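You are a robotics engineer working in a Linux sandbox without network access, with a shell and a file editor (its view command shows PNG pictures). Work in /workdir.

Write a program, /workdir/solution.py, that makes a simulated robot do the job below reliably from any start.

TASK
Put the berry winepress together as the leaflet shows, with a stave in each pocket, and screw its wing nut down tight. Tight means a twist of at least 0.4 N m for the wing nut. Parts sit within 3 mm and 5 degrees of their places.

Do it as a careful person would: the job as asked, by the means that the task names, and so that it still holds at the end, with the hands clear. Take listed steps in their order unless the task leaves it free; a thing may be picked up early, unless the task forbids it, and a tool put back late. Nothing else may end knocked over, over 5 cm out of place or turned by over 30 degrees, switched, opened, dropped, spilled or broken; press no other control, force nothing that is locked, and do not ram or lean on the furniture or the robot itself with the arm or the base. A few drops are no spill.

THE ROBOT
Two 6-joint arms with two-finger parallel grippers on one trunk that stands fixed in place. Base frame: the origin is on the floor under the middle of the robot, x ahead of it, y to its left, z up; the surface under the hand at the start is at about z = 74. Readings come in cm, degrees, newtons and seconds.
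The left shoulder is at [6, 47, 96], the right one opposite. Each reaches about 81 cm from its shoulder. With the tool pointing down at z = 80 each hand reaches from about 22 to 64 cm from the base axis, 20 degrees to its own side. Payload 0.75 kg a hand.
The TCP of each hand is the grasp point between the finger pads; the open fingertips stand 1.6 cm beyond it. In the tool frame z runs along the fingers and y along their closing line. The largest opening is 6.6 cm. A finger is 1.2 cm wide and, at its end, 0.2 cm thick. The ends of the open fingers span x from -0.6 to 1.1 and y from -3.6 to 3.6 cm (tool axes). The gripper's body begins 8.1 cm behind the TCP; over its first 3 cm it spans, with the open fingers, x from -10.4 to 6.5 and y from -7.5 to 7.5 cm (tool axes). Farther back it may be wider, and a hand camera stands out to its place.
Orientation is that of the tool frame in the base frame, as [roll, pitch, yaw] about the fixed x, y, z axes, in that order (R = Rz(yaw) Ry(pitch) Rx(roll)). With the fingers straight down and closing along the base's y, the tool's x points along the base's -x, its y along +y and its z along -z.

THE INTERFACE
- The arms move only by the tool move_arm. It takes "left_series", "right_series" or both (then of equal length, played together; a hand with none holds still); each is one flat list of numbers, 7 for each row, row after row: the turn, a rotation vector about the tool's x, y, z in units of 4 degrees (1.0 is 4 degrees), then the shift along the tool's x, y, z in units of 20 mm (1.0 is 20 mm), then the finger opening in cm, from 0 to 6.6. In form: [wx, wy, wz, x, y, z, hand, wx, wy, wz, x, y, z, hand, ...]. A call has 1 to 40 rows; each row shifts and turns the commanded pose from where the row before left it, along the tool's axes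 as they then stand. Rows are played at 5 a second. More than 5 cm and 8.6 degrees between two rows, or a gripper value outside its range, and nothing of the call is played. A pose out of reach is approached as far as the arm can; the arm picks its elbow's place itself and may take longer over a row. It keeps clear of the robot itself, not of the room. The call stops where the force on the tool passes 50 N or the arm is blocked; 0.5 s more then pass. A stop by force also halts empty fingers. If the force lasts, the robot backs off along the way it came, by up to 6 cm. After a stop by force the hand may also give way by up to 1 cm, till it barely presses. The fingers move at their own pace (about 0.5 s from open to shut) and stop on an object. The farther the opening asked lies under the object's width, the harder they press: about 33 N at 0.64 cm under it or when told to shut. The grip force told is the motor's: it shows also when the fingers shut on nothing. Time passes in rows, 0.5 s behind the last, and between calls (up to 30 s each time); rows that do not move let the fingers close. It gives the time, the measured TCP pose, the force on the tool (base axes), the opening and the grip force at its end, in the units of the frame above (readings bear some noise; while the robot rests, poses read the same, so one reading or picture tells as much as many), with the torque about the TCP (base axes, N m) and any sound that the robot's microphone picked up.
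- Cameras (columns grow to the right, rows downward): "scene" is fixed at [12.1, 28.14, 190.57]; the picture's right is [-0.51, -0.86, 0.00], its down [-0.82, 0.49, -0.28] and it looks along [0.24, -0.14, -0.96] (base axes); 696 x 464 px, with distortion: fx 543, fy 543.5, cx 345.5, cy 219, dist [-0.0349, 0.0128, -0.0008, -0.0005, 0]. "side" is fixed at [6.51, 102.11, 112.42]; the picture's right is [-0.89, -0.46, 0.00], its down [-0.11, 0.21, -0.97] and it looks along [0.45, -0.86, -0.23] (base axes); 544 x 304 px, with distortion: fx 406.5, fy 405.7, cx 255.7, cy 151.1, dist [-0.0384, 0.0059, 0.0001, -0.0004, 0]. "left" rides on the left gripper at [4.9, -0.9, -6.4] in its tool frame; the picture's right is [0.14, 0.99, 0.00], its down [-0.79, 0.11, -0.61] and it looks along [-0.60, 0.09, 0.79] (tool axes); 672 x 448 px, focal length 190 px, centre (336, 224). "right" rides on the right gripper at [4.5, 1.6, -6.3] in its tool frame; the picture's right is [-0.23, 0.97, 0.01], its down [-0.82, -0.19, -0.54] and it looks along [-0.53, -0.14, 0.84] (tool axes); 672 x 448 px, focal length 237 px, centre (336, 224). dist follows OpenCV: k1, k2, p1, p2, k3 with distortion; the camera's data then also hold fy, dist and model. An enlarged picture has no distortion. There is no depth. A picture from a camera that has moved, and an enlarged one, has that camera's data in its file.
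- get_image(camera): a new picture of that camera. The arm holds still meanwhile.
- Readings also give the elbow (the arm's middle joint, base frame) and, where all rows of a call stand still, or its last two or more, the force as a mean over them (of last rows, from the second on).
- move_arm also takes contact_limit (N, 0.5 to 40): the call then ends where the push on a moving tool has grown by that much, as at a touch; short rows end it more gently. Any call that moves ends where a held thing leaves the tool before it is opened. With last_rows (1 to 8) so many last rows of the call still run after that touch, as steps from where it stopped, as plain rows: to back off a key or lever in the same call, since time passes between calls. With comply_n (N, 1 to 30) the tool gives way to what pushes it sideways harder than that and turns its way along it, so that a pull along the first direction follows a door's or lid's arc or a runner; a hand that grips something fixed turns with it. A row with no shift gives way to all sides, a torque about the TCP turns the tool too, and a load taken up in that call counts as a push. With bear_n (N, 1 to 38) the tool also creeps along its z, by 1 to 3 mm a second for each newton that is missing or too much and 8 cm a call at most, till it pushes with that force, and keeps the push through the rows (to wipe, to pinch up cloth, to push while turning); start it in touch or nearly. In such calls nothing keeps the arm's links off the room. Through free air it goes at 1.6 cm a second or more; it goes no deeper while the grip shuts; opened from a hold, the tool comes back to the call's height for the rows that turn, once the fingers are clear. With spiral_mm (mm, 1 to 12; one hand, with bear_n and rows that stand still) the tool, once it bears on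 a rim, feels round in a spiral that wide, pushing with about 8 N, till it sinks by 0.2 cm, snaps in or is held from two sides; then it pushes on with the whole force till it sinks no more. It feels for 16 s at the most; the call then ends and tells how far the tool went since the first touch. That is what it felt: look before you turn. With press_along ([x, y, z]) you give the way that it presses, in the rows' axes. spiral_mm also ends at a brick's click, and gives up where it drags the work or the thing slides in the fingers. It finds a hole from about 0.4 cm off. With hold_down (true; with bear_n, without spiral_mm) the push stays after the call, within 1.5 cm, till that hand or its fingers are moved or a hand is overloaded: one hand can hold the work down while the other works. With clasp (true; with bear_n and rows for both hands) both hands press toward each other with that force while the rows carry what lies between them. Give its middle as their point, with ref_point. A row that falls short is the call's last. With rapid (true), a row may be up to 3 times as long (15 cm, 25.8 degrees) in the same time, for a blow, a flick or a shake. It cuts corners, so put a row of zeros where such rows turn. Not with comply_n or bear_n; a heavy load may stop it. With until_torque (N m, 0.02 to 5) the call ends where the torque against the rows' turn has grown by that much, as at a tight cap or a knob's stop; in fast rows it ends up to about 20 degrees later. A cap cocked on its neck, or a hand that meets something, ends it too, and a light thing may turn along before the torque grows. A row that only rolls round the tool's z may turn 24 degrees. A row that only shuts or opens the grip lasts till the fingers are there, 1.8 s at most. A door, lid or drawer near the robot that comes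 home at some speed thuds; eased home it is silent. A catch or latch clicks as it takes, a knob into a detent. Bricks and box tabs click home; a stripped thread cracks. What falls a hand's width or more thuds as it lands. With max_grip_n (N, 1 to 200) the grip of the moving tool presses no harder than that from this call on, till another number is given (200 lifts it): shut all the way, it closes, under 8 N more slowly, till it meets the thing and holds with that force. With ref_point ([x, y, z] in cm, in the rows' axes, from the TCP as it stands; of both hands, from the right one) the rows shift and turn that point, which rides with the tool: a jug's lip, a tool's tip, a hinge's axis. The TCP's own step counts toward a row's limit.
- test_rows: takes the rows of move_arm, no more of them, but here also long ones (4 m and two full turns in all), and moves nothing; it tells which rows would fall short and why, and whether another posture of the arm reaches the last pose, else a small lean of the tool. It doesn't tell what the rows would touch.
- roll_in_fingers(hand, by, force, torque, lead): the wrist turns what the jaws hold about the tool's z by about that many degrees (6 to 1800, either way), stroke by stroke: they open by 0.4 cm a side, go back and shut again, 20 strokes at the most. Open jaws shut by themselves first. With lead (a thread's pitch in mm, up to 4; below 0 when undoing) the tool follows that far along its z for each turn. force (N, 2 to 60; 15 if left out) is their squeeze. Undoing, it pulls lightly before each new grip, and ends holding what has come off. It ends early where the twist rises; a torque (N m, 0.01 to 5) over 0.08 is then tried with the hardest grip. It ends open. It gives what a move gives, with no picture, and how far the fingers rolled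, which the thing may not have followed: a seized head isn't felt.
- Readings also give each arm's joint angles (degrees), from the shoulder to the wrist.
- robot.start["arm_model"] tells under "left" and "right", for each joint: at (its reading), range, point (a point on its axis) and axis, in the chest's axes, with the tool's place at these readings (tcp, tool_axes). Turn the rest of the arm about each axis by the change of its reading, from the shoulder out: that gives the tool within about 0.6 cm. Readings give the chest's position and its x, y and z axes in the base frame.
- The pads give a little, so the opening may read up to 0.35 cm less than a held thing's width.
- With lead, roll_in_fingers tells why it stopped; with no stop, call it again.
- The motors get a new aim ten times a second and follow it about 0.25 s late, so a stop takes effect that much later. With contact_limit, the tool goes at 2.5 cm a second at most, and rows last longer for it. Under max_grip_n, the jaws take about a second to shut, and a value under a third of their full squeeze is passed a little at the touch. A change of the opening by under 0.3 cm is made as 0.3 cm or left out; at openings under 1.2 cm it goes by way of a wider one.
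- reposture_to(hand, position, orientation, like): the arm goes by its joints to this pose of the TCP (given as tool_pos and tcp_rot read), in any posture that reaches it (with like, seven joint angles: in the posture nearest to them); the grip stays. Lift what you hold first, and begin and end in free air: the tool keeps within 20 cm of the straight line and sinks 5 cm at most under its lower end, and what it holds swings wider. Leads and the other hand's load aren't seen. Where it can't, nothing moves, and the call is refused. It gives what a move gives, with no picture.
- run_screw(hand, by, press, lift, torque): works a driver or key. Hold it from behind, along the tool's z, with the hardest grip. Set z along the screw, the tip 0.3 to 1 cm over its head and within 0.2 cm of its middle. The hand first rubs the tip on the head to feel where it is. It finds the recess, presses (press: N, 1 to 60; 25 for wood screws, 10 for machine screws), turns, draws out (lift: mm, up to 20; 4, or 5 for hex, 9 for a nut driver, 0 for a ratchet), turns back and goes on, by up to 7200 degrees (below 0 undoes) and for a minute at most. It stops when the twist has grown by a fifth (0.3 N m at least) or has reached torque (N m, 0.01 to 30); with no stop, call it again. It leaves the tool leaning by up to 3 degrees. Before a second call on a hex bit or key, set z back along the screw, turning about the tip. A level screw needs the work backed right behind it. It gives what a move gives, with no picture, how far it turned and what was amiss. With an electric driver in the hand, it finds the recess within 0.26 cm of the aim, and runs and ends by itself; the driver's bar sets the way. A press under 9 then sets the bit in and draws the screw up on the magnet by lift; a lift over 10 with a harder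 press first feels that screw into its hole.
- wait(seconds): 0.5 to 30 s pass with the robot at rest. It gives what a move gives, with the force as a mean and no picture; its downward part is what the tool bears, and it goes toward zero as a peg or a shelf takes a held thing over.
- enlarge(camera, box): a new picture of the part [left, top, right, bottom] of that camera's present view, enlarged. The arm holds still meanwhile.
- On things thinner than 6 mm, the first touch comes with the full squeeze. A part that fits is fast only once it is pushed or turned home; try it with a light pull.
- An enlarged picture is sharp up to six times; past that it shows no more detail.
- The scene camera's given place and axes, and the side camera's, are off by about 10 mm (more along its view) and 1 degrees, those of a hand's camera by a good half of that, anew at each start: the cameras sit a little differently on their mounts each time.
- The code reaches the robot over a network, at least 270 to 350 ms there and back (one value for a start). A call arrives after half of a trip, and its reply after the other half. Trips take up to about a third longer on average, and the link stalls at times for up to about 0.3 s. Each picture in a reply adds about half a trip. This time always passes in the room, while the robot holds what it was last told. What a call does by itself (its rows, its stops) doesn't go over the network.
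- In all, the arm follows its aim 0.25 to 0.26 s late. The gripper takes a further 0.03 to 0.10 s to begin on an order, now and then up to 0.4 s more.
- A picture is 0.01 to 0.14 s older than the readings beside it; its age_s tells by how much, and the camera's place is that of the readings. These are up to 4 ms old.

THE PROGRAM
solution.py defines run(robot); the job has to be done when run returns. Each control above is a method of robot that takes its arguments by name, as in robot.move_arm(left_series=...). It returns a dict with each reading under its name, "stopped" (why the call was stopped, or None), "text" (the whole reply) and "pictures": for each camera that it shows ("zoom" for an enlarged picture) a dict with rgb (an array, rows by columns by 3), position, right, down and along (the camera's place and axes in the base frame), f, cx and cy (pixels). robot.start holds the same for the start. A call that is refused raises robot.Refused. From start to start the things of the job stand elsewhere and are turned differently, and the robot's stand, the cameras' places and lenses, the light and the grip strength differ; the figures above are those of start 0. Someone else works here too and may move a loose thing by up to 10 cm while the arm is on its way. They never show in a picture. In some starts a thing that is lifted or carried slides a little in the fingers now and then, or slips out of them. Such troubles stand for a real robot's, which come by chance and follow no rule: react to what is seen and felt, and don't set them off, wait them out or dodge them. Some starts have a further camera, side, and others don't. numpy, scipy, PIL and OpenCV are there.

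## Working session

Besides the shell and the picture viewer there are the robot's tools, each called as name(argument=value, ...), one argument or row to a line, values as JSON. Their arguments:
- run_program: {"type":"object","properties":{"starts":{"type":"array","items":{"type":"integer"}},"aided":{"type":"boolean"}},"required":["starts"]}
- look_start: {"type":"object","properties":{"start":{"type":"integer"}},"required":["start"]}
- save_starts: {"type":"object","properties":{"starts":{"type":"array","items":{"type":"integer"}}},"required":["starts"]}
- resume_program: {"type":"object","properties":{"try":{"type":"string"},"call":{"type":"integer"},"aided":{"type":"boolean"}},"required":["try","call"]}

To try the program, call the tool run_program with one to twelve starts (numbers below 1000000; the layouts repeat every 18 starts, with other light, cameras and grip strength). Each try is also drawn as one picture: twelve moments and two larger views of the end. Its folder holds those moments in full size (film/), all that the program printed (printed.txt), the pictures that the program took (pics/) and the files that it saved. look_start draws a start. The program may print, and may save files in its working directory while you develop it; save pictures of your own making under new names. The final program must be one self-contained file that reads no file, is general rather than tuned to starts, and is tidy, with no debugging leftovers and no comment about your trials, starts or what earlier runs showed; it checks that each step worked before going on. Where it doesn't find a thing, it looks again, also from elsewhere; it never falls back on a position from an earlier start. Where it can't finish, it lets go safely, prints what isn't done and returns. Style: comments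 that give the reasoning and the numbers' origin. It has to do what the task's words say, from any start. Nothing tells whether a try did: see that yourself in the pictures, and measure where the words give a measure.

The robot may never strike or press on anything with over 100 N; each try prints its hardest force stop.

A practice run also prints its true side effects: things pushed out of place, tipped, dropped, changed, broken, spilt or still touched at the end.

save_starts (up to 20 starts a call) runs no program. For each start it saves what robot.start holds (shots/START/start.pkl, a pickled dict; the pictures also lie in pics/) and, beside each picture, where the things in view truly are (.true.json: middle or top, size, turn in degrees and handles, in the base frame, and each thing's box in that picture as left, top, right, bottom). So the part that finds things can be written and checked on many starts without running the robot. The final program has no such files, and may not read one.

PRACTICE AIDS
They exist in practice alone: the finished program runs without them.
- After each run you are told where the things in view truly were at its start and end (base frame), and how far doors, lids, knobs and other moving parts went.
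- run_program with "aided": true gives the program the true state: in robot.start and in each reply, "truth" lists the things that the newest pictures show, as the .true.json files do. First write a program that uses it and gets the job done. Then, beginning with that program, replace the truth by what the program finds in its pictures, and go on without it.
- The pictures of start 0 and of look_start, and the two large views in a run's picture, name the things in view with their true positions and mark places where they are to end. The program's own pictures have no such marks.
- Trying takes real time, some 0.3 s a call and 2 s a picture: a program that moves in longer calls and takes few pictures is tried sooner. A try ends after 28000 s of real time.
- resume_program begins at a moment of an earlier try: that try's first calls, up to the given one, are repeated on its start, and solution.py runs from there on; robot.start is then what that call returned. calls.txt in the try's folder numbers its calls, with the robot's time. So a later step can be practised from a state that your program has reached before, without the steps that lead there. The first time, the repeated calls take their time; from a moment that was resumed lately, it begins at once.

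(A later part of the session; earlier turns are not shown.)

```bash
cd /workdir && cat src/65_bench.py src/55_arm.py
```

```text
# --------------------------------------------------------------------------
# The bench: what stands where, and how the arms get about.
# --------------------------------------------------------------------------

FOLDED = np.array([0, -55, 125, 0, 95, 0]) * DEG     # an arm drawn up over its shoulder, out of the pictures
BERTH = 1.6         # the room that a travelling hand keeps; it strays 1 cm from its way at most

# A thing shows 60 to 90 % of its edges against the table, and half of them against
# other things; a wrong fit finds less than a quarter.
FOUND, SEEN = 0.45, 0.3


def surroundings(body, T, margin):
    """The corners of a box round a body, for a camera to frame."""
    return apply(T, box(*zip(body.points.min(0) - margin, body.points.max(0) + margin)))


class Bench:
    def __init__(self, robot):
        self.link = Link(robot)
        self.scene = FixedCamera(self.link, "scene")
        self.arms = [Arm(self.link, name) for name in SHOULDERS]
        self.scale, self.kit, self.table = 1.0, kit_bodies(1.0), 74.0       # until they are measured
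        self.things, self.base, self.chart = [], None, None
        trace("bench", self)

    def add(self, name, T):
        self.things.append(Thing(name, self.kit[name], T))
        return self.things[-1]

    def named(self, name):
        return [thing for thing in self.things if thing.name == name]

    def other(self, arm):
        return self.arms[arm is self.arms[0]]

    def standing(self, *without):
        """The things whose place is known and that no hand holds."""
        absent = [*without] + [arm.load for arm in self.arms]
        return [thing for thing in self.things if thing.T is not None and thing not in absent]

    def relief(self, margin, *without):
        return Relief(self.standing(*without), self.table, margin)

    def scenery(self, view, *without):
        """All that may hide a thing from a view, or lie behind it."""
        bodies = [(thing.body, thing.T) for thing in self.standing(*without)]
        for arm in self.arms:
            own = norm(arm.camera()[:3, 3] - view.T[:3, 3]) < 3
            bodies += arm.hand.bodies(arm.tool(), arm.width())[int(own):]
            if arm.load not in (None, *without):
                bodies.append((arm.load.body, arm.tool() @ arm.hold))
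        return bodies

    def travel(self, arm, q, margin=BERTH):
        """Goes to a posture by the joints, over the lowest arch that keeps the margin from everything."""
        if norm(q - arm.goal) < 0.1 * DEG:
            return
        relief, points, ways = self.relief(margin), arm.points(), []
        for lift, tuck in ((0, 0), (5, 0), (10, 0), (15, 10), (20, 0), (30, 25), (35, 10), (50, 40), (70, 60)):
            ends = [np.clip(end + np.array([0, -lift, tuck, 0, 0, 0]) * DEG, LOWEST, HIGHEST) for end in (arm.goal, q)]
            corners = [arm.goal, *ends, q]
            # 2.5 degrees of the big joints move the hand by 3 cm a row.
            way = np.vstack([np.linspace(a, b, int(norm((b - a) / DEG / [2.5, 2.5, 4, 8, 8, 8])) + 2)[1:]
                             for a, b in zip(corners, corners[1:])])
            depths = np.maximum(relief.depth(arm.tool(way), points) + margin, 0)
            ways.append((depths.sum(), way))
            if not depths.any():
                break
        crowding, way = min(ways, key=lambda w: w[0])
        trace("travel", arm, crowding, len(ways), len(way))
        if not arm.anchored:
            arm.anchor()
        arm.trim[:] = 0
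        arm.follow(way)

    def fold(self):
        for arm in self.arms:
            self.travel(arm, FOLDED)

    def spots(self, thing):
        """Bare places on the table for a thing, spread over the room between the robot and the press."""
        room, places = norm(thing.body.points[:, :2]).max() + 2.5, self.chart.places
        bare = cv2.blur(self.chart.bare.astype(float), (int(2 * room / Chart.STEP),) * 2) > 0.95
        grid = places[bare & (self.relief(room).depth(pose(p=places), [UP]) < 0)]
        wishes = box((32, 46), (-40, -20, -8, 0, 8, 20, 40), [self.table])
        spots = grid[np.unique(norm(grid - wishes[:, None]).argmin(1))]
        if thing.name in ROUND_PARTS:
            return [Place(pose(p=spot), 24) for spot in spots]
        return [Place(pose(rot_z(yaw * DEG), spot), 2) for spot in spots for yaw in range(0, 180, 30)]

    # ---- finding things ----------------------------------------------------

    def lookouts(self):
        """The cameras to search with: the scene camera, then each hand's from two places high over the table."""
        self.fold()
        yield self.scene
        for arm, place in product(self.arms, ([28, 14, 112], [30, 42, 112])):
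            self.travel(self.other(arm), FOLDED)
            place = place * np.sign(arm.shoulder)
            heading = bearing(place - arm.shoulder) / 2
            self.travel(arm, arm.posture(pose(rot_z(heading) @ rot_y(165 * DEG), place)))
            arm.fingers(WIDE)
            yield arm

    def examine(self, camera, body, T, turns):
        """Fits a body that lies on the table near T to a close-up."""
        view = camera.view(surroundings(body, T, 2.5))
        others = self.scenery(view)
        middle = pose(p=apply(T, body.centre))
        starts = [sweep(view, body, middle @ pose(rot_z(a)) @ inv(middle) @ T, 1.8, others, 9) for a in turns]
        starts = [max(starts[k:k + 3], key=lambda start: start[0])[1] for k in range(0, len(starts), 3)]
        fits = [refine([view], body, S, about(inv(S) @ middle, [4, 4, 4, 0.01, 0.01, 0.2]), others) for S in starts]
        fit = max(fits, key=lambda fit: fit.score)
        trace("fit", "examine", [view], body, fit, others)
        # One view tells the distance poorly, so the body goes along the line of sight to the table.
        eye, sight = view.T[:3, 3], apply(fit.T, body.centre) - view.T[:3, 3]
        place = eye + sight * (middle[2, 3] - eye[2]) / sight[2]
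        fit.T = pose(rot_z(yaw_of(fit.T @ inv(T))), place) @ pose(T[:3, :3]) @ pose(p=-body.centre)
        return fit

    def search(self, name, body=None, nests=()):
        """The pose of a thing that is none of the known ones, in one of the nests or on the table; else None."""
        body, best = body or self.kit[name], Fit(None)
        # The chart leaves a thing's turn open by so many degrees.
        widest = 0 if name in ROUND_PARTS else {"hoop": 90, "stave": 90, "base": 54}.get(name, 30)
        turns = np.arange(-widest, widest + 1, 6) * DEG
        for camera in self.lookouts():
            view = camera.view()
            chart = Chart(view, self.table, self.scenery(view))
            for T in [*nests, *chart.candidates(body, rests(name, body), 6)]:
                best = max(best, self.examine(camera, body, T, turns), key=lambda fit: fit.score)
                if best.score > FOUND + 0.1:
                    break
            if best.score > FOUND:
                break
        return best.T if best.score > SEEN else None

    def survey(self):
        """Finds everything.  A loose part that is not found now is searched again at its turn."""
        self.fold()
        self.things = []
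        leaflet = self.add("leaflet", Chart(self.scene.view(), self.table).leaflet())
        self.base = self.add("base", self.search("base"))
        if self.base.T is None:
            raise Trouble("the base of the press is not to be seen")
        self.calibrate()
        self.chart = Chart(self.scene.view(), self.table)
        leaflet.T = self.chart.leaflet()
        slots = slot_poses(self.scale)
        for _ in range(2):
            rack = self.add("rack", self.search("rack", loaded_rack_body(self.scale, slots)))
            for slot in slots:
                self.add("stave", None if rack.T is None else rack.T @ slot)
        for name in LOOSE_PARTS:
            self.add(name, self.search(name))

    # ---- calibration -------------------------------------------------------

    def viewpoints(self, arm, count):
        """Postures, as unlike as can be, from which the hand's camera sees the base past the fingers."""
        spread = np.random.default_rng(0).uniform(-1, 1, (6, 30000))
        target = apply(self.base.T, DECK * UP)
        heading = bearing(target - arm.shoulder)
        R = rot_z(heading + 70 * DEG * spread[0]) @ rot_y((152 + 28 * spread[1]) * DEG) @ rot_z(np.pi * spread[2])
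        # Every part is lower than the spindle; 5 cm above it leaves room for what the readings may err.
        T = pose(R, target + (spread[3:].T * [13, 16, 4] + [-9, 0, 22]) @ rot_z(heading).T)
        sight = (inv(T @ arm.mount) @ np.r_[target, 1])[:, :3]
        x, y = sight[:, :2].T / np.maximum(sight[:, 2], 1e-3)
        T = T[(leeway(arm.posture(T)) > 10 * DEG) & (np.abs(x) < 0.6) & (np.abs(y + 0.42) < 0.27)][:500]
        points = arm.hand.points(WIDE)[::3]
        clear = (self.relief(7).depth(T, points) < -4) & (apply(T, points)[..., 2].min(1) > self.table + 19)
        postures = arm.posture(T[clear])
        unlike = norm((postures[:, None] - postures) / postures.std(0))
        chosen = [0]
        while len(chosen) < count:
            chosen.append(unlike[chosen].min(0).argmax())
        return sorted(postures[chosen], key=lambda q: q[5])

    def sight_base(self, arm):
        """The joint angles, and the base's pose in the frame of the hand's camera."""
        body = self.base.body
        view = arm.view(surroundings(body, self.base.T, 2))
        others = self.scenery(view, self.base)
        sight = self.base.T[:3, 3] - view.T[:3, 3]
        starts = [sweep(view, body, shifted(self.base.T, share * sight), 5.5, others, 17) for share in (-0.1, 0, 0.1)]
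        T = max(starts, key=lambda start: start[0])[1]
        fit = refine([view], body, T, [1.5, 1.5, 1.5, 0.08, 0.08, 0.1], others, (20, 16, 12, 8, 8, 5, 5, 3, 2, 2))
        trace("fit", "calib", [view], body, fit, others)
        return (arm, view.q, inv(view.T) @ fit.T) if fit.score > FOUND else None

    def calibrate(self):
        """The readings err by several degrees.  Views of the bolted base from many
        postures give the errors of both arms, the base's pose and the kit's size."""
        sightings = []
        for arm in self.arms:
            for q in self.viewpoints(arm, 12):
                self.travel(arm, q, 4)
                sightings.append(self.sight_base(arm))
            self.fold()
        sightings = [sighting for sighting in sightings if sighting]
        if any(sum(sighting[0] is arm for sighting in sightings) < 7 for arm in self.arms):
            raise Trouble("the hands' cameras do not make out the base")
        # What the errors may be: the offsets grow toward the light wrist, the mount is off by 0.6 cm and degrees.
        usual = np.tile(np.r_[0.01, 0.02, 0.02, 0.04, 0.04, 0.05, np.repeat([0.6, 0.01, 0.2, 0.005], 3)], 2)

        def misfit(x):
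            self.arms[0].errors, self.arms[1].errors = x[5:].reshape(2, -1)
            deck = pose(rot_z(x[3]), x[:3] + DECK * UP)
            seen = [arm.camera(q) @ pose(T[:3, :3], x[4] * T[:3, 3]) @ pose(p=DECK * UP) for arm, q, T in sightings]
            gaps = untwist(inv(deck) @ seen) / np.repeat([0.02, 0.06 * DEG], 3)      # the scatter of a good view
            return np.r_[(gaps / (1 + (norm(gaps)[:, None] / 6) ** 2) ** 0.25).ravel(), x[5:] / usual]

        x = least_squares(misfit, np.r_[self.base.T[:3, 3], yaw_of(self.base.T), 1, np.zeros(36)], x_scale="jac").x
        left_over = np.median(np.abs(misfit(x)[:-36]))
        trace("calibrated", x, left_over, len(sightings))
        if left_over > 3:
            raise Trouble("the views of the base do not agree")
        self.scale, self.table, self.base.T = x[4], x[2], pose(rot_z(x[3]), x[:3])
        self.kit = kit_bodies(self.scale)
        for thing in self.things:
            thing.body = self.kit[thing.name]
        self.scene.T = self.correction(self.scene, 5) @ self.scene.T

    def correction(self, camera, span):
        """The motion, of span cm at most, that makes a camera see the base where it was surveyed."""
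        body, T = self.base.body, self.base.T
        view = camera.view(surroundings(body, T, span))
        others = self.scenery(view, self.base)
        slack = about(inv(T) @ view.T, np.repeat([span / 4, span / 250], 3))
        fit = refine([view], body, sweep(view, body, T, span, others)[1], slack, others, prior=T)
        trace("fit", "anchor", [view], body, fit, others)
        return T @ inv(fit.T) if fit.score > SEEN else np.eye(4)
# --------------------------------------------------------------------------
# The robot: its readings, its cameras and its two arms.
# --------------------------------------------------------------------------

WIDE = 6.6          # the largest opening


class Trouble(Exception):
    """A step did not work."""


def camera_pose(picture):
    u, _, v = np.linalg.svd(np.stack([picture["right"], picture["down"], picture["along"]], 1))
    return pose(u @ v, picture["position"])


class Link:
    """The robot with its newest readings."""

    def __init__(self, robot):
        self.robot, self.reading = robot, robot.start

    def call(self, control, **arguments):
        try:
            self.reading = getattr(self.robot, control)(**arguments)
        except self.robot.Refused as refusal:
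            raise Trouble(f"{control} was refused: {refusal}")
        trace("call", control, arguments, self.reading)
        return self.reading

    def picture(self, camera, T, points=None):
        """A picture of the points by the camera at T, or of all that it sees.  It is
        always an enlarged one, as these have no distortion."""
        lens = self.robot.start["pictures"][camera]
        size = np.array(lens["rgb"].shape[1::-1])
        middle, half = size / 2, size / 2
        if points is not None:
            x = apply(inv(T), points)
            pixels = np.clip(x[:, :2] / np.maximum(x[:, 2:], 0.5) * lens["f"] + [lens["cx"], lens["cy"]], 0, size)
            half = half * max((np.ptp(pixels, axis=0) / size).max(), 1 / 6)     # sharp up to six times
            middle = np.clip((pixels.min(0) + pixels.max(0)) / 2, half, size - half)
        frame = np.r_[middle - half, middle + half].round().astype(int).tolist()
        reply = self.robot.enlarge(camera=camera, box=frame)
        trace("picture", camera, reply)
        return reply["pictures"]["zoom"]


class FixedCamera:
    """The scene camera.  Its given pose is corrected once the base is surveyed."""

    def __init__(self, link, name):
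        self.link, self.name = link, name
        self.T = camera_pose(link.robot.start["pictures"][name])

    def view(self, points=None):
        return View(self.link.picture(self.name, self.T, points), self.T)


class Hand:
    """The gripper's shape in the tool frame.  The fingers taper evenly from the
    body, whose spans are given, to their tips; all else is drawn generously."""

    def __init__(self, camera):
        def section(side, z):
            back = TIP - z
            return box((-0.6 - 0.28 * back, 0.9 + 0.24 * back), (0, side * (0.2 + 0.43 * back)), [z])

        stations = ((TIP, 0.0, 0.2), (0.0, -3.0, 0.4), (-3.0, -8.1, 0.8))
        self.fingers, points, sides = {}, [], []
        for side in (-1, 1):
            self.fingers[side] = Body(Block(np.vstack([section(side, TIP), section(side, -8.1)]), BLACK))
            for front, back, spacing in stations:
                points.append(skin(np.vstack([section(side, front), section(side, back)]), spacing))
                sides += [side] * len(points[-1])
        lens = camera + box(*[(-1.3, 1.3)] * 3)
        bulk = [box((-3.6, 3.6), (-7.8, 7.8), (-11, -7.8)), box((-4, 4), (-4.5, 4.5), (-24, -11)),
                box((-12.3, -4), (-3, 3), (-15, -8)), np.vstack([lens, lens + [-1, 0, -4]])]
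        self.body = Body(*(Block(corners, BLACK) for corners in bulk))
        self.shut = np.vstack(points + [skin(corners, 1.0) for corners in bulk])
        self.spread = np.outer(np.r_[sides, np.zeros(len(self.shut) - len(sides))], [0, 0.5, 0])

    def points(self, opening):
        return self.shut + opening * self.spread

    def bodies(self, T, opening):
        return [(self.body, T)] + [(f, T @ pose(p=(0, side * opening / 2, 0))) for side, f in self.fingers.items()]


class Arm:
    """An arm with its hand camera.  Poses are true ones, joint angles are as read;
    errors holds what lies between them: six offsets of the joints, then a twist
    of the camera on its mount and one of the shoulder."""

    def __init__(self, link, name):
        self.link, self.name, self.shoulder = link, name, SHOULDERS[name]
        self.mount = inv(self.read_pose()) @ camera_pose(link.robot.start["pictures"][name])
        self.hand = Hand(self.mount[:3, 3])
        self.errors = np.zeros(18)
        self.opening, self.load, self.grasp = WIDE, None, None
        self.hold = None        # the load's pose in the tool frame
        self.correction = None  # of the camera's pose, while the arm stays where it was measured
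        self.forget_command()

    def reading(self, what):
        return self.link.reading[f"{self.name}_{what}"]

    def read_pose(self):
        roll, pitch, yaw = np.array(self.reading("tcp_rot")) * DEG
        return pose(rot_z(yaw) @ rot_y(pitch) @ rot_x(roll), self.reading("tool_pos"))

    def width(self):
        return self.reading("grip_width")

    def has_lost_load(self):
        return self.load is not None and self.width() < self.grasp.width / 2

    def joints(self, read_pose=None):
        return inverse(shifted(self.read_pose() if read_pose is None else read_pose, -self.shoulder))

    def tool(self, q=None):
        q = self.joints() if q is None else q
        return shifted(twist(self.errors[12:]) @ forward(q + self.errors[:6]), self.shoulder)

    def camera(self, q=None):
        return self.tool(q) @ twist(self.errors[6:12]) @ self.mount

    def posture(self, T):
        return inverse(inv(twist(self.errors[12:])) @ shifted(T, -self.shoulder)) - self.errors[:6]

    def points(self):
        """Points on the hand and its load, in the tool frame."""
        if self.load is None:
            return self.hand.points(self.opening)
        return np.vstack([self.hand.points(self.width()), apply(self.hold, self.load.points())])

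    def view(self, points=None):
        picture = self.link.picture(self.name, self.camera(), points)
        q = self.joints(camera_pose(picture) @ inv(self.mount))
        return View(picture, self.camera(q) if self.correction is None else self.correction @ self.camera(q), q)

    def forget_command(self):
        """Rows add to a commanded pose that is never told.  At the start and after a
        stop, the reading is the best guess for it."""
        self.command, self.goal = self.read_pose(), self.joints()
        self.side, self.trim, self.anchored = np.zeros(6), np.zeros((2, 6)), False

    def anchor(self):
        """Makes the commanded pose known again.  For free air only."""
        self.forget_command()
        T = shifted(forward(self.goal + lead(self.goal, 0)), self.shoulder)
        angles = Rotation.from_matrix(T[:3, :3]).as_euler("xyz", degrees=True)
        self.link.call("reposture_to", hand=self.name, position=T[:3, 3].tolist(), orientation=angles.tolist())
        self.command, self.anchored = T, True

    def rows_to(self, T):
        """Rows from the commanded pose to T.  The robot rounds each to 0.01 cm and
        0.01 degrees; doing so here keeps the remainders from adding up."""
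        rows = []
        for step in between(self.command, T, 2.1)[1:]:
            x = untwist(inv(self.command) @ step)
            shift, turn = x[:3].round(2), (x[3:] / DEG).round(2)
            self.command = self.command @ twist(np.r_[shift, turn * DEG])
            rows.append([*turn / 4, *shift / 2, self.opening])
        return rows

    def send(self, rows):
        for first in range(0, len(rows), 40):
            series = np.ravel(rows[first:first + 40]).tolist()
            stopped = self.link.call("move_arm", **{self.name + "_series": series})["stopped"]
            if stopped:
                self.forget_command()
                raise Trouble(stopped)
            if self.has_lost_load():
                raise Trouble(f"the {self.load.name} slipped out of the fingers")

    def follow(self, postures, push=0.0):
        """Moves through the postures, with the lead that friction and sag ask for."""
        rows, self.goal, self.correction = [], self.joints(), None
        for q in postures:
            # A joint counts as turned round once it is to go back by 0.2 degrees, its scatter at rest.
            self.side, self.goal = np.clip(self.side + (q - self.goal) / (0.1 * DEG), -1, 1), q
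            aim = q + lead(q, self.side, push) + self.trim[0] + self.side * self.trim[1]
            rows += self.rows_to(shifted(forward(aim), self.shoulder))
        self.send(rows + [[0] * 6 + [self.opening]])

    def line(self, T, step=1.0):
        """Moves straight to T, by step cm a row."""
        postures = self.posture(between(self.tool(self.goal), T, step)[1:])
        if leeway(postures).min() < min(leeway(self.goal), 0) - 4 * DEG:
            raise Trouble(f"the {self.name} arm does not reach")
        self.follow(postures)

    def miss(self, T, point=(0, 0, 0)):
        """Where a point of the tool frame is, from where it would be with the tool at T."""
        return apply(self.tool(), point) - apply(T, point)

    def settle(self, T, point=(0, 0, 0), within=0.16):
        """Trims the aim in free air until the point is where T puts it.  Misses of up
        to 0.2 cm are mostly the scatter of a move, and hardly count toward the trim."""
        for _ in range(5):
            miss = norm(self.miss(T, point) * [1, 1, 0.5])
            trace("miss", self.miss(T, point))
            if miss < within:
                break
            if miss > 1:
                raise Trouble(f"something is in the {self.name} hand's way")
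            share = max(0.6 * (1 - (0.16 / miss) ** 2), 0.15)
            self.trim += share / 2 * (self.goal - self.joints()) * [np.ones(6), self.side]
            self.follow([self.goal])

    def fingers(self, opening):
        """Opens or shuts the fingers, and gives the width that they came to."""
        self.opening = float(np.clip(opening, 0, WIDE))
        self.send([[0] * 6 + [self.opening]] * 3)
        return self.width()
```

```bash
cd /workdir && cat src/45_search.py src/40_vision.py src/30_parts.py
```

```text
# --------------------------------------------------------------------------
# Search: a picture is laid flat on the table and compared with drawings of
# the wanted part.
# --------------------------------------------------------------------------

AREA = np.array([[16.0, -72.0], [92.0, 72.0]])     # from the robot's stand to beyond the arms' reach


def widened(mask, cells):
    return cv2.dilate(mask.astype(np.uint8), np.ones((2 * cells + 1, 2 * cells + 1))) > 0


class Chart:
    """A view resampled on the table's plane, white-balanced on the table's green."""

    STEP = 0.3      # cm; about a pixel of the scene camera

    def __init__(self, view, table, known=()):
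        self.eye = view.T[:3, 3]
        x, y = np.meshgrid(*(np.arange(a, b, self.STEP) for a, b in AREA.T), indexing="ij")
        self.places = np.stack([x, y, table + 0 * x], -1)
        pixels = view.project(self.places)
        rgb, shown = view.sample(view.rgb, pixels).astype(np.float32), view.shows(pixels, 0)
        greenness = (rgb[shown] @ [-0.6, 1, -0.4]) / (rgb[shown].sum(1) + 60)
        rgb *= GREEN / np.median(rgb[shown][greenness >= np.quantile(greenness, 0.6)], axis=0)
        rgb[~shown] = GREEN
        self.rgb, self.looks = rgb, self.features(rgb)
        self.bare = shown & (self.looks[..., 0] < 0.25)
        # Known things are painted over with table, so that they neither look like a part nor spoil its likeness.
        covered = np.isfinite(cast(known, self.eye, self.places.reshape(-1, 3) - self.eye)[0]).reshape(x.shape)
        self.looks[widened(covered, 2)] = 0

    @staticmethod
    def features(rgb):
        """Whether a colour is other than the table's (0 to 0.5), and how its hue differs.
        Shadows darken the table, so of brightness only a rise counts.  Shadows
        and grain stay under 0.1, and the dullest parts reach 0.2."""
        looks = np.log((rgb + 10) / (np.array(GREEN) + 10)) @ OPPONENT.T
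        looks[..., 0] = 0.5 * np.clip(looks[..., 0], 0, 0.3)
        looks = np.tanh(1.5 * looks)
        looks[..., 0] = np.clip(4 * (norm(looks) - 0.1), 0, 0.5)
        return cv2.GaussianBlur(looks.astype(np.float32), (0, 0), 0.8)

    def candidates(self, body, rests, count):
        """The likeliest poses of a body that lies in one of the given poses, shifted over the table."""
        n = int((body.radius + 3) / self.STEP)
        offsets = np.pad(np.mgrid[-n:n + 1, -n:n + 1].reshape(2, -1).T * self.STEP, ((0, 0), (0, 1)))
        padded = np.pad(self.looks, ((n, n), (n, n), (0, 0)), mode="edge")
        misfit = np.zeros((len(rests),) + self.looks.shape[:2])
        size = int((self.eye[2] - self.places[0, 0, 2]) / 3 / self.STEP)    # within 20 degrees, one drawing serves
        for i, j, k in product(range(0, misfit.shape[1], size), range(0, misfit.shape[2], size), range(len(rests))):
            middle = self.places[i:i + size, j:j + size].mean((0, 1))
            distance, colours = cast([(body, shifted(rests[k], middle))], self.eye, middle + offsets - self.eye)
            drawing = self.features(colours.reshape(2 * n + 1, -1, 3))
            # The part and 1 cm of table round it are compared; farther out there may be neighbours.
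            mask = widened(np.isfinite(distance).reshape(2 * n + 1, -1), 3).astype(np.uint8)
            patch = padded[i:i + size + 2 * n, j:j + size + 2 * n]
            misfit[k, i:i + size, j:j + size] = (
                cv2.matchTemplate(patch, drawing, cv2.TM_SQDIFF, mask=mask) / (drawing ** 2).sum())
        best, poses = misfit.min(0), []
        while len(poses) < count and best.min() < 0.95:      # bare table misfits by 1
            at = np.unravel_index(best.argmin(), best.shape)
            poses.append(shifted(rests[misfit[:, at[0], at[1]].argmin()], self.places[at]))
            trace("candidate", best.min())
            best[norm(self.places - self.places[at]) < np.clip(body.radius, 2.5, 10)] = 1
        return poses

    def leaflet(self):
        """The leaflet's pose: its front edge is where a long white strip lies behind bare table."""
        white = (self.rgb > 1.35 * np.array(GREEN)).all(-1)
        offsets = np.moveaxis(np.mgrid[-90:91, -90:91], 0, -1) * self.STEP
        yaws, scores = np.arange(-45, 46, 2) * DEG, []
        for yaw in yaws:
            x, y = np.moveaxis(offsets @ rot_z(yaw)[:2, :2], -1, 0)
            card = (np.abs(x - 1.5) < 1.5) & (np.abs(y) < 21)
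            ends = (np.abs(x - 1.5) < 1.5) & (np.abs(y) < 25) & ~card
            front = (np.abs(x + 1.5) < 1.5) & (np.abs(y) < 21)
            shares = [cv2.filter2D(where.astype(np.float32), -1, zone / zone.sum(), borderType=cv2.BORDER_CONSTANT)
                      for where, zone in ((white, card), (self.bare, front), (~white, ends))]
            scores.append(shares[0] * shares[1] * (0.8 + 0.2 * shares[2]))
        k, i, j = np.unravel_index(np.argmax(scores), np.shape(scores))
        trace("leaflet", np.max(scores))
        return pose(rot_z(yaws[k]), self.places[i, j]) if np.max(scores) > 0.35 else None
# --------------------------------------------------------------------------
# Vision: a body's pose is fitted so that its edges meet those of a picture.
# --------------------------------------------------------------------------

# Brightness, red against green, and yellow against blue.  The hues count more
# than brightness because shadows change only the latter.
OPPONENT = np.array([[0.2, 0.2, 0.2], [1.0, -1.0, 0.0], [0.4, 0.4, -0.8]])


def tones(rgb):
    """Colours in percent on a log scale, where a step is the same in any light."""
    return (120 * np.log(np.asarray(rgb, np.float32) + 35) @ OPPONENT.T).astype(np.float32)


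class View:
    """A picture without distortion, the pose of the camera that took it and, for
    a hand camera, the arm's joint angles."""

    def __init__(self, picture, T, q=None):
        self.rgb, self.T, self.q = picture["rgb"], T, q
        self.f, self.middle = picture["f"], np.array([picture["cx"], picture["cy"]]) - 0.5
        self.size = np.array(self.rgb.shape[1::-1])
        self.colour = tones(self.rgb)
        self.blurs = {}

    def blurred(self, sigma):
        if sigma not in self.blurs:
            self.blurs[sigma] = cv2.GaussianBlur(self.colour, (0, 0), sigma)
        return self.blurs[sigma]

    def project(self, points):
        x = (points - self.T[:3, 3]) @ self.T[:3, :3]
        return x[..., :2] / np.maximum(x[..., 2:], 1e-3) * self.f + self.middle

    def rays(self, pixels):
        x = (pixels - self.middle) / self.f
        return np.concatenate([x, np.ones_like(x[..., :1])], -1) @ self.T[:3, :3].T

    def shows(self, pixels, border=3):
        return ((pixels > border) & (pixels < self.size - 1 - border)).all(-1)

    def sample(self, image, pixels):
        pixels = pixels.astype(np.float32)
        return cv2.remap(image, pixels[..., 0], pixels[..., 1], cv2.INTER_LINEAR, borderMode=cv2.BORDER_REPLICATE)


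class Outline:
    """The edge points of a body that a view should show: place on the body,
    pixel, normal in the picture, and the step in colour along that normal."""

    def __init__(self, view, body, T, others, most=700):
        eye = view.T[:3, 3]
        things = [(body, T)] + list(others)
        local, tangents = body.edges(apply(inv(T), eye))
        points = apply(T, local)
        keep = np.flatnonzero(view.shows(view.project(points)))
        keep = thinned(keep, 4 * most)
        rays = points[keep] - eye
        keep = keep[cast(things, eye, rays)[0] > 1 - 0.03 / norm(rays)]
        pixels = view.project(points[keep])
        along = unit(view.project(points[keep] + 0.01 * tangents[keep] @ T[:3, :3].T) - pixels)
        normals = along[:, ::-1] * [1, -1]
        sides = cast(things, eye, view.rays(np.vstack([pixels + 1.5 * normals, pixels - 1.5 * normals])))[1]
        steps = tones(sides[:len(keep)]) - tones(sides[len(keep):])
        clear = thinned(np.flatnonzero(norm(steps) > 13), most)     # fainter steps drown in the grain
        self.local, self.pixels, self.normals = local[keep[clear]], pixels[clear], normals[clear]
        self.steps = steps[clear]

    def __len__(self):
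        return len(self.pixels)

    def response(self, change):
        """How well changes in colour (points by candidates by 3) match the expected
        steps, from 0 to 1.  Half of the expected step counts nearly in full,
        since the exposure is not known."""
        along = (change * unit(self.steps)[:, None]).sum(-1)
        likeness = np.clip(along / (norm(change) + 1e-6), 0, 1)
        return np.tanh(np.maximum(along, 0) / (0.4 * norm(self.steps)[:, None] + 2)) * likeness ** 2, along

    def offsets(self, view, reach):
        """Distance in pixels along each normal to the best edge within reach, and its worth."""
        pace = max(1.0, reach / 8)
        sigma = 0.8 * pace
        k = np.arange(-np.ceil(reach / pace) - 2, np.ceil(reach / pace) + 3) * pace
        profile = view.sample(view.blurred(sigma), self.pixels[:, None] + k[:, None] * self.normals[:, None])
        worth, slope = self.response(1.6 * (profile[:, 2:] - profile[:, :-2]))
        before, here, after, k = slope[:, :-2], slope[:, 1:-1], slope[:, 2:], k[2:-2]
        worth = np.where((here >= before) & (here > after), worth[:, 1:-1], 0)
        best = np.arange(len(self)), (worth * np.exp(-0.5 * (k / reach) ** 2)).argmax(1)
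        bend = np.minimum(before[best] - 2 * here[best] + after[best], -1e-6)
        return k[best[1]] + pace * np.clip(0.5 * (before[best] - after[best]) / bend, -0.5, 0.5), worth[best]


def thinned(index, most):
    return index if len(index) <= most else index[np.linspace(0, len(index) - 1, most).astype(int)]


class Fit:
    """A fitted pose T.  score is the share of the expected edges that were found,
    count their number, spread the standard deviation of shift and turn in the
    body's axes."""

    def __init__(self, T, score=0.0, count=0, covariance=np.eye(6)):
        self.T, self.score, self.count, self.covariance = T, score, count, covariance
        self.spread = np.sqrt(np.diag(covariance))


def refine(views, body, T, slack, others=(), reaches=(12, 8, 5, 3, 2, 2), prior=None):
    """Gauss-Newton fit of a body's pose, from wide to narrow edge search.  slack
    gives how far the pose may lie from the prior (T if there is none): six
    standard deviations in the body's axes, or a matrix whose columns are the
    motions of one standard deviation each.  Each view may also be displaced by
    the 0.04 cm that a calibrated camera's place still errs."""
    slack = np.diag(slack) if np.ndim(slack) == 1 else slack
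    stiffness = np.eye(6 + 3 * len(views)) / 0.04 ** 2
    stiffness[:6, :6] = np.linalg.inv(slack @ slack.T + 1e-12 * np.eye(6))
    prior, displaced = T if prior is None else prior, np.zeros((len(views), 3))
    for reach in reaches:
        rows, gaps, worths = [], [], []
        for view, shift, own in zip(views, displaced, np.eye(len(views))):
            outline = Outline(view, body, T @ pose(p=shift), others, 700 if reach < 4 else 350)
            if len(outline) == 0:
                continue
            gap, worth = outline.offsets(view, reach)
            eye = view.T[:3, 3]
            depth = (apply(T, outline.local) - eye) @ view.T[:3, 2]
            skew = (outline.normals * (outline.pixels - view.middle)).sum(1)
            pull = np.c_[outline.normals * view.f, -skew] / depth[:, None] @ view.T[:3, :3].T @ T[:3, :3]
            rows.append(np.c_[pull, np.cross(outline.local, pull), np.kron(own, pull)])
            gaps.append(gap)
            worths.append(worth)
        if sum(map(len, gaps)) < 12:
            return Fit(T)
        J, gap, worth = np.vstack(rows), np.concatenate(gaps), np.concatenate(worths)
        off, x = np.r_[untwist(inv(prior) @ T), displaced.ravel()], np.zeros(len(stiffness))
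        for width in (0.6, 0.4, 0.3, 0.25):
            # Neighbouring points err alike, so a point counts as if it erred by the whole reach.
            w = worth / (1 + ((gap - J @ x) / (width * reach)) ** 2) ** 2 / reach ** 2
            H = J.T @ (J * w[:, None]) + stiffness
            x = np.linalg.solve(H, J.T @ (w * gap) - stiffness @ off)
        T, displaced = T @ twist(x), displaced + x[6:].reshape(-1, 3)
    found = (np.abs(gap - J @ x) < 1.5) & (worth > 0.3)
    return Fit(T, found.mean(), len(found), np.linalg.inv(H)[:6, :6])


def sweep(view, body, T, span, others=(), steps=14):
    """The best of a grid of shifts of up to span cm across the line of sight,
    as (worth, shifted pose)."""
    outline = Outline(view, body, T, others, 200)
    if len(outline) < 12:
        return 0.0, T
    sight = apply(T, outline.local.mean(0)) - view.T[:3, 3]
    across = np.linalg.svd(sight[None])[2][1:]
    grid = np.mgrid[-steps:steps + 1, -steps:steps + 1].reshape(2, -1).T / steps
    grid = grid[norm(grid) <= 1.05]
    shifts = span * grid @ across
    pixels = view.project(apply(T, outline.local)[:, None] + shifts)
    pace = max(round(0.6 * span / steps * view.f / (sight @ view.T[:3, 2])), 1)
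    image, side = view.blurred(0.8 * pace), pace * outline.normals[:, None]
    worth = outline.response(1.6 * (view.sample(image, pixels + side) - view.sample(image, pixels - side)))[0]
    worth = (worth * view.shows(pixels)).mean(0) * (1 - 0.1 * norm(grid) ** 2)
    return worth.max(), shifted(T, shifts[worth.argmax()])


def about(F, slack):
    """The slack of a body that may move by slack in the frame F (given in the body's frame)."""
    R, p = F[:3, :3], F[:3, 3]
    return np.block([[R, np.cross(p, R.T).T], [np.zeros((3, 3)), R]]) * slack
# --------------------------------------------------------------------------
# The parts, measured in close-up pictures.  A kit's sizes all differ from
# these by one common factor, which is measured anew on its base.  Each part's
# origin is the middle of its underside.
# --------------------------------------------------------------------------

GREEN, RED, DARK_RED = (82, 102, 80), (135, 45, 52), (63, 18, 23)
PALE, BROWN, BRASS = (205, 157, 94), (133, 85, 54), (135, 99, 42)
GREY, STEEL, BLACK = (145, 140, 128), (185, 180, 175), (50, 49, 46)

TRAY_RADIUS, POCKET_RADIUS, POCKET_FLOOR, DECK, SPINDLE_TOP = 8.09, 5.0, 3.43, 5.62, 16.45
STAVE_WIDTH, STAVE_THICKNESS, STAVE_LENGTH = 2.4, 0.9, 8.0
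SLOT_PITCH, SLOT_FLOOR, RACK_TOP = 4.0, 0.8, 2.4

LOOSE_PARTS = ("hoop", "pressing plate", "drain disc", "spacer block", "wing nut", "thrust collar")    # large ones first
ROUND_PARTS = ("drain disc", "pressing plate", "spacer block", "thrust collar")


def box(xs, ys, zs):
    return np.array([(x, y, z) for x in xs for y in ys for z in zs], float)


def polygon(sides, apothem, z, turn=0.0):
    a = turn + (np.arange(sides) + 0.5) * 2 * np.pi / sides
    return np.c_[np.cos(a), np.sin(a), 0 * a] * apothem / np.cos(np.pi / sides) + z * UP


def bored(s, colour, *corners):
    """A turned part: its profile from the top of the bore round to the bore's foot."""
    shaded = tuple(0.6 * c for c in colour)
    colours = [colour] * (len(corners) - 1) + [shaded, shaded]
    return Turned([(s * r, s * z, c) for (r, z), c in zip(corners + corners[:1], colours)])


def base_body(s):
    def block(corners, colour, turn=0.0):
        return Block(s * np.array(corners) @ rot_z(turn).T, colour)

    def turned(*profile):
        return Turned([(s * r, s * z, c) for r, z, c in profile])

    floor, lip, half = 3.86, DECK - 0.23, np.tan(18 * DEG)
    tray = turned((0, floor, DARK_RED), (7.57, floor, DARK_RED), (7.57, 4.6, RED), (7.96, 4.6, RED),
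                  (TRAY_RADIUS, 4.47, RED), (TRAY_RADIUS, 3.45, RED), (0, 3.44, RED))
    spindle = turned((0, SPINDLE_TOP, GREY), (0.45, SPINDLE_TOP, GREY), (0.68, SPINDLE_TOP - 0.31, STEEL),
                     (0.68, 7.58, (180, 90, 100)), (0.68, DECK, RED))       # its smooth foot mirrors the deck
    deck = block(np.vstack([polygon(10, a, z, 18 * DEG) for a, z in ((4.33, DECK), (4.52, lip), (4.52, floor))]), RED)
    wall = [(r, side * r * half, z) for side in (-1, 1)
            for r, z in ((5.48, floor), (5.48, lip), (5.67, DECK), (6.0, DECK), (6.0, floor))]
    divider = [corner for r, z in ((4.03, floor), (4.03, lip), (4.42, DECK))
               for corner in ((r, 0, z), (5.655, (5.655 - r) * half, z), (5.655, (r - 5.655) * half, z))]
    solids = [tray, spindle, deck]
    for turn in np.arange(10) * 36 * DEG:
        solids += [block(wall, RED, turn + 18 * DEG), block(divider, RED, turn)]
    for turn in np.arange(3) * 120 * DEG:
        leg = np.vstack([box((8.3, 9.1), (-0.89, 0.89), [0.41]), box((5.77, 6.57), (-0.89, 0.89), [3.44])])
        bolt = np.vstack([polygon(6, 0.53, z) for z in (0.41, 0.91)]) + [9.79, 0, 0]
        solids += [block(box((8.4, 10.58), (-1.29, 1.29), (0, 0.41)), RED, turn), block(leg, RED, turn),
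                   block(bolt, GREY, turn)]
    return Body(*solids)


def stave_body(s):
    w, t = STAVE_WIDTH / 2, STAVE_THICKNESS / 2
    ends = box((0.15 - w, w - 0.15), (0.15 - t, t - 0.15), (0, STAVE_LENGTH))
    return Body(Block(s * np.vstack([ends, box((-w, w), (-t, t), (0.25, STAVE_LENGTH - 0.25))]), PALE))


def rack_body(s):
    return Body(Block(s * box((-10.4, 10.4), (-3, 3), (0, RACK_TOP)), BROWN))


def slot_poses(s):
    return pose(p=s * np.array([(k * SLOT_PITCH, 0, SLOT_FLOOR) for k in range(-2, 3)]))


def loaded_rack_body(s, slots):
    stave = stave_body(s).solids[0]
    return Body(*rack_body(s).solids, *(Block(apply(T, stave.corners), stave.colour) for T in slots))


def leaflet_body(s, share=1.0):
    """The folded card, or a lower share of it.  Its origin is the middle of its front edge."""
    profile = share * np.array([(0, 0), (15.5, 24.5), (21, 0)])
    return Body(Block([(s * x, s * y, s * z) for x, z in profile for y in (-21, 21)], (290, 280, 265)))


def hoop_body(s):
    """A cap for the staves' tops, with its two lugs on the y axis."""
    side = (90, 108, 87)    # bright metal that mirrors the table
    ring = ((4.63, 1.6, GREY), (6.05, 1.6, GREY), (6.15, 1.5, side), (6.15, 0, side), (5.7, 0, side),
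            (5.7, 1.3, side), (4.63, 1.3, side), (4.63, 1.6, side))
    lugs = [Block(s * box((-1.35, 1.35), (5.55 * e, 6.05 * e), (1.6, 3.6)), BLACK) for e in (-1, 1)]
    return Body(Turned([(s * r, s * z, c) for r, z, c in ring]), *lugs)


def nut_body(s):
    """The wing nut, with its wings on the x axis."""
    wing = ((1.3, 0.53), (1.3, 2.22), (3.4, 3.42), (4.2, 3.21), (4.2, 2.41), (3.77, 1.82))
    wings = [Block([(s * e * x, s * y, s * z) for x, z in wing for y in (-0.4, 0.4)], RED) for e in (-1, 1)]
    return Body(bored(s, RED, (0.75, 2.42), (1.29, 2.42), (1.5, 2.21), (1.5, 0), (0.75, 0)), *wings)


def kit_bodies(s):
    return {
        "base": base_body(s), "rack": rack_body(s), "stave": stave_body(s), "hoop": hoop_body(s),
        "wing nut": nut_body(s), "leaflet": leaflet_body(s),
        "drain disc": Body(bored(s, GREY, (0.76, 1.8), (1.3, 1.8), (1.3, 0.27), (4.19, 0.27), (4.19, 0), (0.76, 0))),
        "pressing plate": Body(bored(s, PALE, (0.76, 3.6), (1.8, 3.6), (1.8, 1.4), (4.2, 1.4), (4.3, 1.3),
                                     (4.3, 0.15), (4.15, 0), (0.76, 0))),
        "spacer block": Body(bored(s, BROWN, (0.76, 2.4), (0.96, 2.6), (2.45, 2.6), (2.6, 2.45), (2.6, 0.15),
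                                   (2.45, 0), (0.96, 0), (0.76, 0.2))),
        "thrust collar": Body(bored(s, BRASS, (0.76, 1.03), (0.93, 1.2), (1.5, 1.2), (1.6, 1.1), (1.6, 0.1),
                                    (1.5, 0), (0.93, 0), (0.76, 0.17))),
    }


def rests(name, body):
    """The ways in which a thing may lie on a table at the origin, turned in steps that a search can tell apart."""
    if name != "stave":
        step, period = {"rack": (15, 360), "wing nut": (22.5, 180), "hoop": (30, 180)}.get(name, (360, 360))
        return pose(rot_z(np.arange(0, period, step) * DEG))
    faces = [rot_x(-90 * DEG), rot_x(-90 * DEG) @ rot_z(90 * DEG), np.eye(3)]
    poses = [pose(R, -(R @ body.centre) * [1, 1, 0] - (body.points @ R[2]).min() * UP) for R in faces]
    return np.array([pose(rot_z(yaw * DEG)) @ T for T in poses for yaw in range(0, 180, 15)])
```

```bash
cd /workdir && cat src/10_geometry.py src/50_kinematics.py; cat build.py res.sh sm.sh tr.sh; cat dev/harness.py dev/full.py dev/ed.py
```

```text
from collections import namedtuple
from copy import copy
from itertools import product

import cv2
import numpy as np
from scipy.optimize import least_squares, linear_sum_assignment
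from scipy.spatial import ConvexHull
from scipy.spatial.transform import Rotation

# --------------------------------------------------------------------------
# Geometry.  Lengths are in cm, angles in radians, poses are 4 x 4 matrices.
# Most helpers take stacks of their arguments as well.
# --------------------------------------------------------------------------

DEG = np.pi / 180
UP = np.array([0.0, 0.0, 1.0])


def rot_about(axis, angle):
    i, j = (axis + 1) % 3, (axis + 2) % 3
    R = np.zeros(np.shape(angle) + (3, 3))
    R[..., axis, axis] = 1
    R[..., i, i] = R[..., j, j] = np.cos(angle)
    R[..., j, i], R[..., i, j] = np.sin(angle), -np.sin(angle)
    return R


def rot_x(angle):
    return rot_about(0, angle)


def rot_y(angle):
    return rot_about(1, angle)


def rot_z(angle):
    return rot_about(2, angle)


def rot_of(vector):
    return cv2.Rodrigues(np.array(vector, float))[0]


def turn_of(R):
    return Rotation.from_matrix(R[..., :3, :3]).as_rotvec()


def norm(v):
    return np.linalg.norm(v, axis=-1)


def unit(v):
    return v / np.maximum(norm(v), 1e-12)[..., None]


def wrap(a, period=2 * np.pi):
    return (a + period / 2) % period - period / 2


def bearing(v):
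    return np.arctan2(v[..., 1], v[..., 0])


def pose(R=np.eye(3), p=(0, 0, 0)):
    T = np.zeros(np.broadcast_shapes(np.shape(R)[:-2], np.shape(p)[:-1]) + (4, 4))
    T[..., :3, :3], T[..., :3, 3], T[..., 3, 3] = R, p, 1
    return T


def inv(T):
    return np.linalg.inv(T)


def apply(T, points):
    """Points moved by a pose; a stack of poses gives a stack of point sets."""
    return np.asarray(points) @ np.swapaxes(T[..., :3, :3], -1, -2) + (T[:3, 3] if T.ndim == 2 else T[..., None, :3, 3])


def shifted(T, by):
    return pose(T[..., :3, :3], T[..., :3, 3] + by)


def twist(x):
    """The pose for a shift x[:3] and a rotation vector x[3:6]."""
    return pose(rot_of(x[3:6]), x[:3])


def untwist(T):
    return np.concatenate([T[..., :3, 3], turn_of(T)], -1)


def between(A, B, step):
    """Poses on the straight way from A to B, step cm or 4 * step degrees apart at most."""
    x = untwist(inv(A) @ B)
    n = int(max(norm(x[:3]), norm(x[3:]) / (4 * DEG)) / step) + 1
    return np.array([A @ twist(x * k / n) for k in range(n + 1)])


def yaw_of(T):
    return np.arctan2(T[1, 0] - T[0, 1], T[0, 0] + T[1, 1])


def lean_of(T):
    return np.arccos(np.clip(T[..., 2, 2], -1, 1))
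# --------------------------------------------------------------------------
# Kinematics.  The lengths and ranges are those of robot.start["arm_model"];
# the angles are counted about z, y, y, z, y, z from an upright arm.
# --------------------------------------------------------------------------

SHOULDERS = {"left": np.array([6.0, 47.0, 96.0]), "right": np.array([6.0, -47.0, 96.0])}
UPPER_ARM, FOREARM, HAND = np.array([6.0, 0.0, 30.0]), 30.0, 20.0
TIP = 1.6           # the fingertips stand this far beyond the TCP
JOINT_AXES = (2, 1, 1, 2, 1, 2)
STRAIGHT = np.arctan2(UPPER_ARM[0], UPPER_ARM[2])       # the elbow's angle in a stretched arm

# The postures that are used.  They leave room for the lead that the soft joints
# need, and keep off the straight elbow and wrist, where a pose no longer tells
# the joints' angles.
LOWEST = np.array([-110, -60, 26, -150, 14, -168]) * DEG
HIGHEST = np.array([110, 69, 160, 150, 118, 168]) * DEG


def links(q):
    """The pose of the link behind each joint, and last the TCP's, from the shoulder."""
    steps = (0 * UP, 0 * UP, UPPER_ARM, FOREARM * UP, 0 * UP, 0 * UP)
    poses = [np.eye(4)]
    for joint, (axis, step) in enumerate(zip(JOINT_AXES, steps)):
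        poses.append(poses[-1] @ pose(rot_about(axis, q[..., joint]), step))
    return poses[1:] + [poses[-1] @ pose(p=HAND * UP)]


def forward(q):
    return links(q)[-1]


def inverse(T):
    """The joint angles for a TCP pose given from the shoulder, with the elbow up.
    Out of reach, the elbow comes out straight."""
    wrist = T[..., :3, 3] - HAND * T[..., :3, 2]
    upper = norm(UPPER_ARM)
    bend = np.arccos(np.clip((norm(wrist) ** 2 - upper ** 2 - FOREARM ** 2) / (2 * upper * FOREARM), -1, 1))
    waist = bearing(wrist)
    pitch = np.arctan2(norm(wrist[..., :2]), wrist[..., 2])
    pitch = pitch - np.arctan2(FOREARM * np.sin(bend), upper + FOREARM * np.cos(bend))
    M = rot_y(-pitch - bend) @ rot_z(-waist) @ T[..., :3, :3]
    return np.stack([waist, pitch - STRAIGHT, bend + STRAIGHT, bearing(M[..., 2]), lean_of(M),
                     np.arctan2(M[..., 2, 1], -M[..., 2, 0])], -1)


def leeway(q):
    """How far a posture lies inside the postures that are used; below 0 outside."""
    return np.minimum(q - LOWEST, HIGHEST - q).min(-1)


def levers(q, point):
    """The lever about each joint of an upward force at a point of the tool frame."""
    poses = links(q)
    point = apply(poses[-1], point)
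    return np.array([T[:3, axis] @ np.cross(point - T[:3, 3], UP) for T, axis in zip(poses, JOINT_AXES)])


def lead(q, side, push=0.0):
    """How far the commanded angles must lie from q for the joints to come to rest
    there, with the fingertips bearing down with push newtons.  side, from -1 to 1,
    tells which way each joint moved last.  Sag and friction grow with the lever of
    the hand's weight; their factors (degrees per cm, and degrees) are fitted to
    readings in free air, those of the give (degrees per N m) to pushes."""
    lever = levers(q, -HAND / 2 * UP)
    sag = lever * [0, 0.028, 0.013, 0.05, 0.02, 0]
    friction = np.abs(lever) * [0, 0.011, 0.008, 0.02, 0, 0] + [0.14, 0.45, 0.15, 0.07, 0.16, 0.12]
    give = push * levers(q, TIP * UP) / 100 * [0.3, 0.1, 0.1, 0.4, 0.4, 3]
    return (sag + side * friction - give) * DEG
import glob,re
def build(pattern='/workdir/src/[0-9]*.py'):
    return '\n\n'.join(open(f).read() for f in sorted(glob.glob(pattern)))
def final():
    return re.sub(r'(?m)^ *trace\(.*\n','',build())
if __name__=='__main__':
    s=final(); compile(s,'solution.py','exec'); assert 'trace' not in s
    open('/workdir/solution.py','w').write(s); print(len(s.split('\n')),'lines; long:',[i+1 for i,l in enumerate(s.split('\n')) if len(l)>120])
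#!/bin/bash
sed "s/RUN/$1/; s/CALL/$2/" ${3:-dev/resume.py} > solution.py
#!/bin/bash
for d in runs/$1*; do echo "== $d"; grep -E "TROUBLE|!!|PRESS|END|Error|crowding ([2-9]|[1-9][0-9])|PLAN.*\] *$" $d/trace.txt | grep -v '!!.*held thing' | cut -c1-170; echo $(grep -B1 "  twist" $d/trace.txt | cut -d']' -f2) n=$(grep -c torque $d/trace.txt) $(grep -A40 "  twist" $d/trace.txt | grep -B1 "nut height" | grep -v fit| cut -d']' -f2) $(grep torque $d/trace.txt | tail -1); done
#!/bin/bash
# last N lines of a trace without fits and tracebacks
grep -E '^\[' runs/$1/trace.txt | grep -vE "fit [0-9]+ look|state saved|Traceback" | tail -n ${2:-20} | cut -c1-150
# development wrapper: runs src with a trace that logs and draws
import sys; sys.path.insert(0,'/workdir/dev')
import dv, time, traceback
from dv import *
class H: log=None; truth=None; n=0; fits=[]; bench=None; calls=0; miss=[]; t=0; keep=True
def say(*a):
    if H.log is None: H.log=open('trace.txt','w')
    if H.miss: m=H.miss; H.miss=[]; say('   settle',len(m),m[0],m[-1])
    print('[%d]'%H.calls,*a,file=H.log,flush=True)
def trace(kind,*a):
    if kind=='picture':
        H.calls+=1
        if a[1].get('truth'): H.truth=a[1]['truth']
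    elif kind=='call':
        H.calls+=1; r=a[2]; H.t=r['time_s']
        extra=[l for l in r['text'].split('\n') if not l.startswith(('left_','right_','time_s','chest','left joints','right joints'))]
        if r['stopped'] or extra: say('!!',a[0],extra,[r[h+'_force'] for h in SHOULDERS])
    elif kind=='fit':
        tag,views,body,fit,others=a; H.n+=1; os.makedirs('fits',exist_ok=True)
        name=([k for k,b in H.bench.kit.items() if b is body]+['?'])[0]
        say('  fit',H.n,tag,name,'%.2f'%fit.score,fit.count,fit.T[:3,3],'yaw %.1f lean %.1f'%(yaw_of(fit.T)/DEG,lean_of(fit.T)/DEG),'sd',fit.spread[:3])
        ims=[cv2.resize(draw(v,body,fit.T,others,txt='%d %s %.2f'%(H.n,tag,fit.score)),(672,448)) for v in views]
        cv2.imwrite('fits/%03d.jpg'%H.n,np.hstack(ims)[...,::-1])
        if H.keep: pickle.dump(dict(tag=tag,name=name,body=body,s=H.bench.scale,T=fit.T,others=others,views=[(dict(rgb=v.rgb,f=v.f,cx=v.middle[0]+.5,cy=v.middle[1]+.5),v.T,v.q) for v in views]),open('fits/%03d.pkl'%H.n,'wb'))
    elif kind=='miss': H.miss.append(a[0])
    elif kind=='candidate': pass
    elif kind=='bench': H.bench=a[0]
    elif kind=='grasp': a[0].tag=a[1]
    elif kind=='travel':
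        if a[1]>0: say('  travel',a[0].name,'crowding %.1f'%a[1],a[2:])
    elif kind=='calibrated':
        x=a[0]; say('calibrated',x[:3],'yaw %.1f scale %.4f left %.2f n %d'%(x[3]/DEG,x[4],a[1],a[2]))
        for e in x[5:].reshape(2,-1): say('   ',e[:6]/DEG,e[6:9],e[9:12]/DEG,e[12:15],e[15:]/DEG)
    elif kind=='state': H.bench=a[0].bench; save_state(None)
    elif kind=='END': judge(a[0])
    else: say(kind,*a)
def judge(J):
    b=J.bench; b.scene.view(); out=[]; ds=[]
    for t in H.truth or []:
        if t['name'] in J.seats:
            c=b.kit[t['name']].centre; ds.append((t,min((t['centre']-apply(s.T,c) for s in J.seats[t['name']]),key=norm)))
    if not ds: return say('END t',H.t,J.steps_left())
    m=np.median([d for t,d in ds if t['name']!='stave' and norm(d)<2]or[0],0)
    for t,d in ds:
        tilt=min(t['tilt'],180-t['tilt'])
        if norm(d-m)>.2 or tilt>3: out.append('%s %.2f %d'%(t['name'],norm(d-m),tilt))
    say('END t',H.t,J.steps_left(),len(ds),m,out)
dv.trace=trace
def save_state(job):
    b=H.bench; robot=b.link.robot; b.link.robot=None; rd=b.link.reading; b.link.reading=None
    pt=[(t,t.patch,t.mapped_at) for t in b.things]
    for t in b.things: t.patch=t.mapped_at=None
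    if getattr(b,'chart',None): b.chart.rgb=b.chart.looks=None
    os.makedirs('states',exist_ok=True); pickle.dump((job,b,robot.start['pictures'],H.calls),open('states/%d.pkl'%H.calls,'wb'))
    for t,p,m in pt: t.patch,t.mapped_at=p,m
    b.link.robot=robot; b.link.reading=rd; say('state saved at t',H.t)
def load_state(robot,path):
    job,b,pics,H.calls=pickle.load(open(path,'rb')); robot.start['pictures']=pics
    b.link.robot=robot; b.link.reading=robot.wait(seconds=.5); H.calls+=1; H.bench=b
    b.kit=kit_bodies(b.scale)
    for t in b.things: t.body=b.kit[t.name]
    for a in b.arms: a.hand=Hand(a.mount[:3,3]); a.trim=np.zeros((2,6)); a.correction=None
    if not hasattr(b,'chart'): b.chart=Chart(b.scene.view(),b.table)
    return job
def guarded(f):
    def run(robot):
        try: f(robot)
        except Exception: say(traceback.format_exc()); print('EXC',traceback.format_exc()[-150:])
    return run
import sys; sys.path.insert(0,'/workdir/dev')
from harness import *
run=guarded(dv.run)
import glob
def sub(prefix,*pairs):
    p=glob.glob(f'/workdir/src/{prefix}*.py')[0] if prefix[0].isdigit() else '/workdir/'+prefix
    s=open(p).read()
    for a,b in zip(pairs[::2],pairs[1::2]):
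        assert s.count(a)==1,(s.count(a),a)
        s=s.replace(a,b)
    open(p,'w').write(s)
def cut(prefix,start,end,new):
    p=glob.glob(f'/workdir/src/{prefix}*.py')[0] if prefix[0].isdigit() else '/workdir/'+prefix
    s=open(p).read(); assert s.count(start)==1,(s.count(start),start)
    i=s.index(start); j=s.index(end,i+1) if end else len(s)
    open(p,'w').write(s[:i]+new+s[j:])
```

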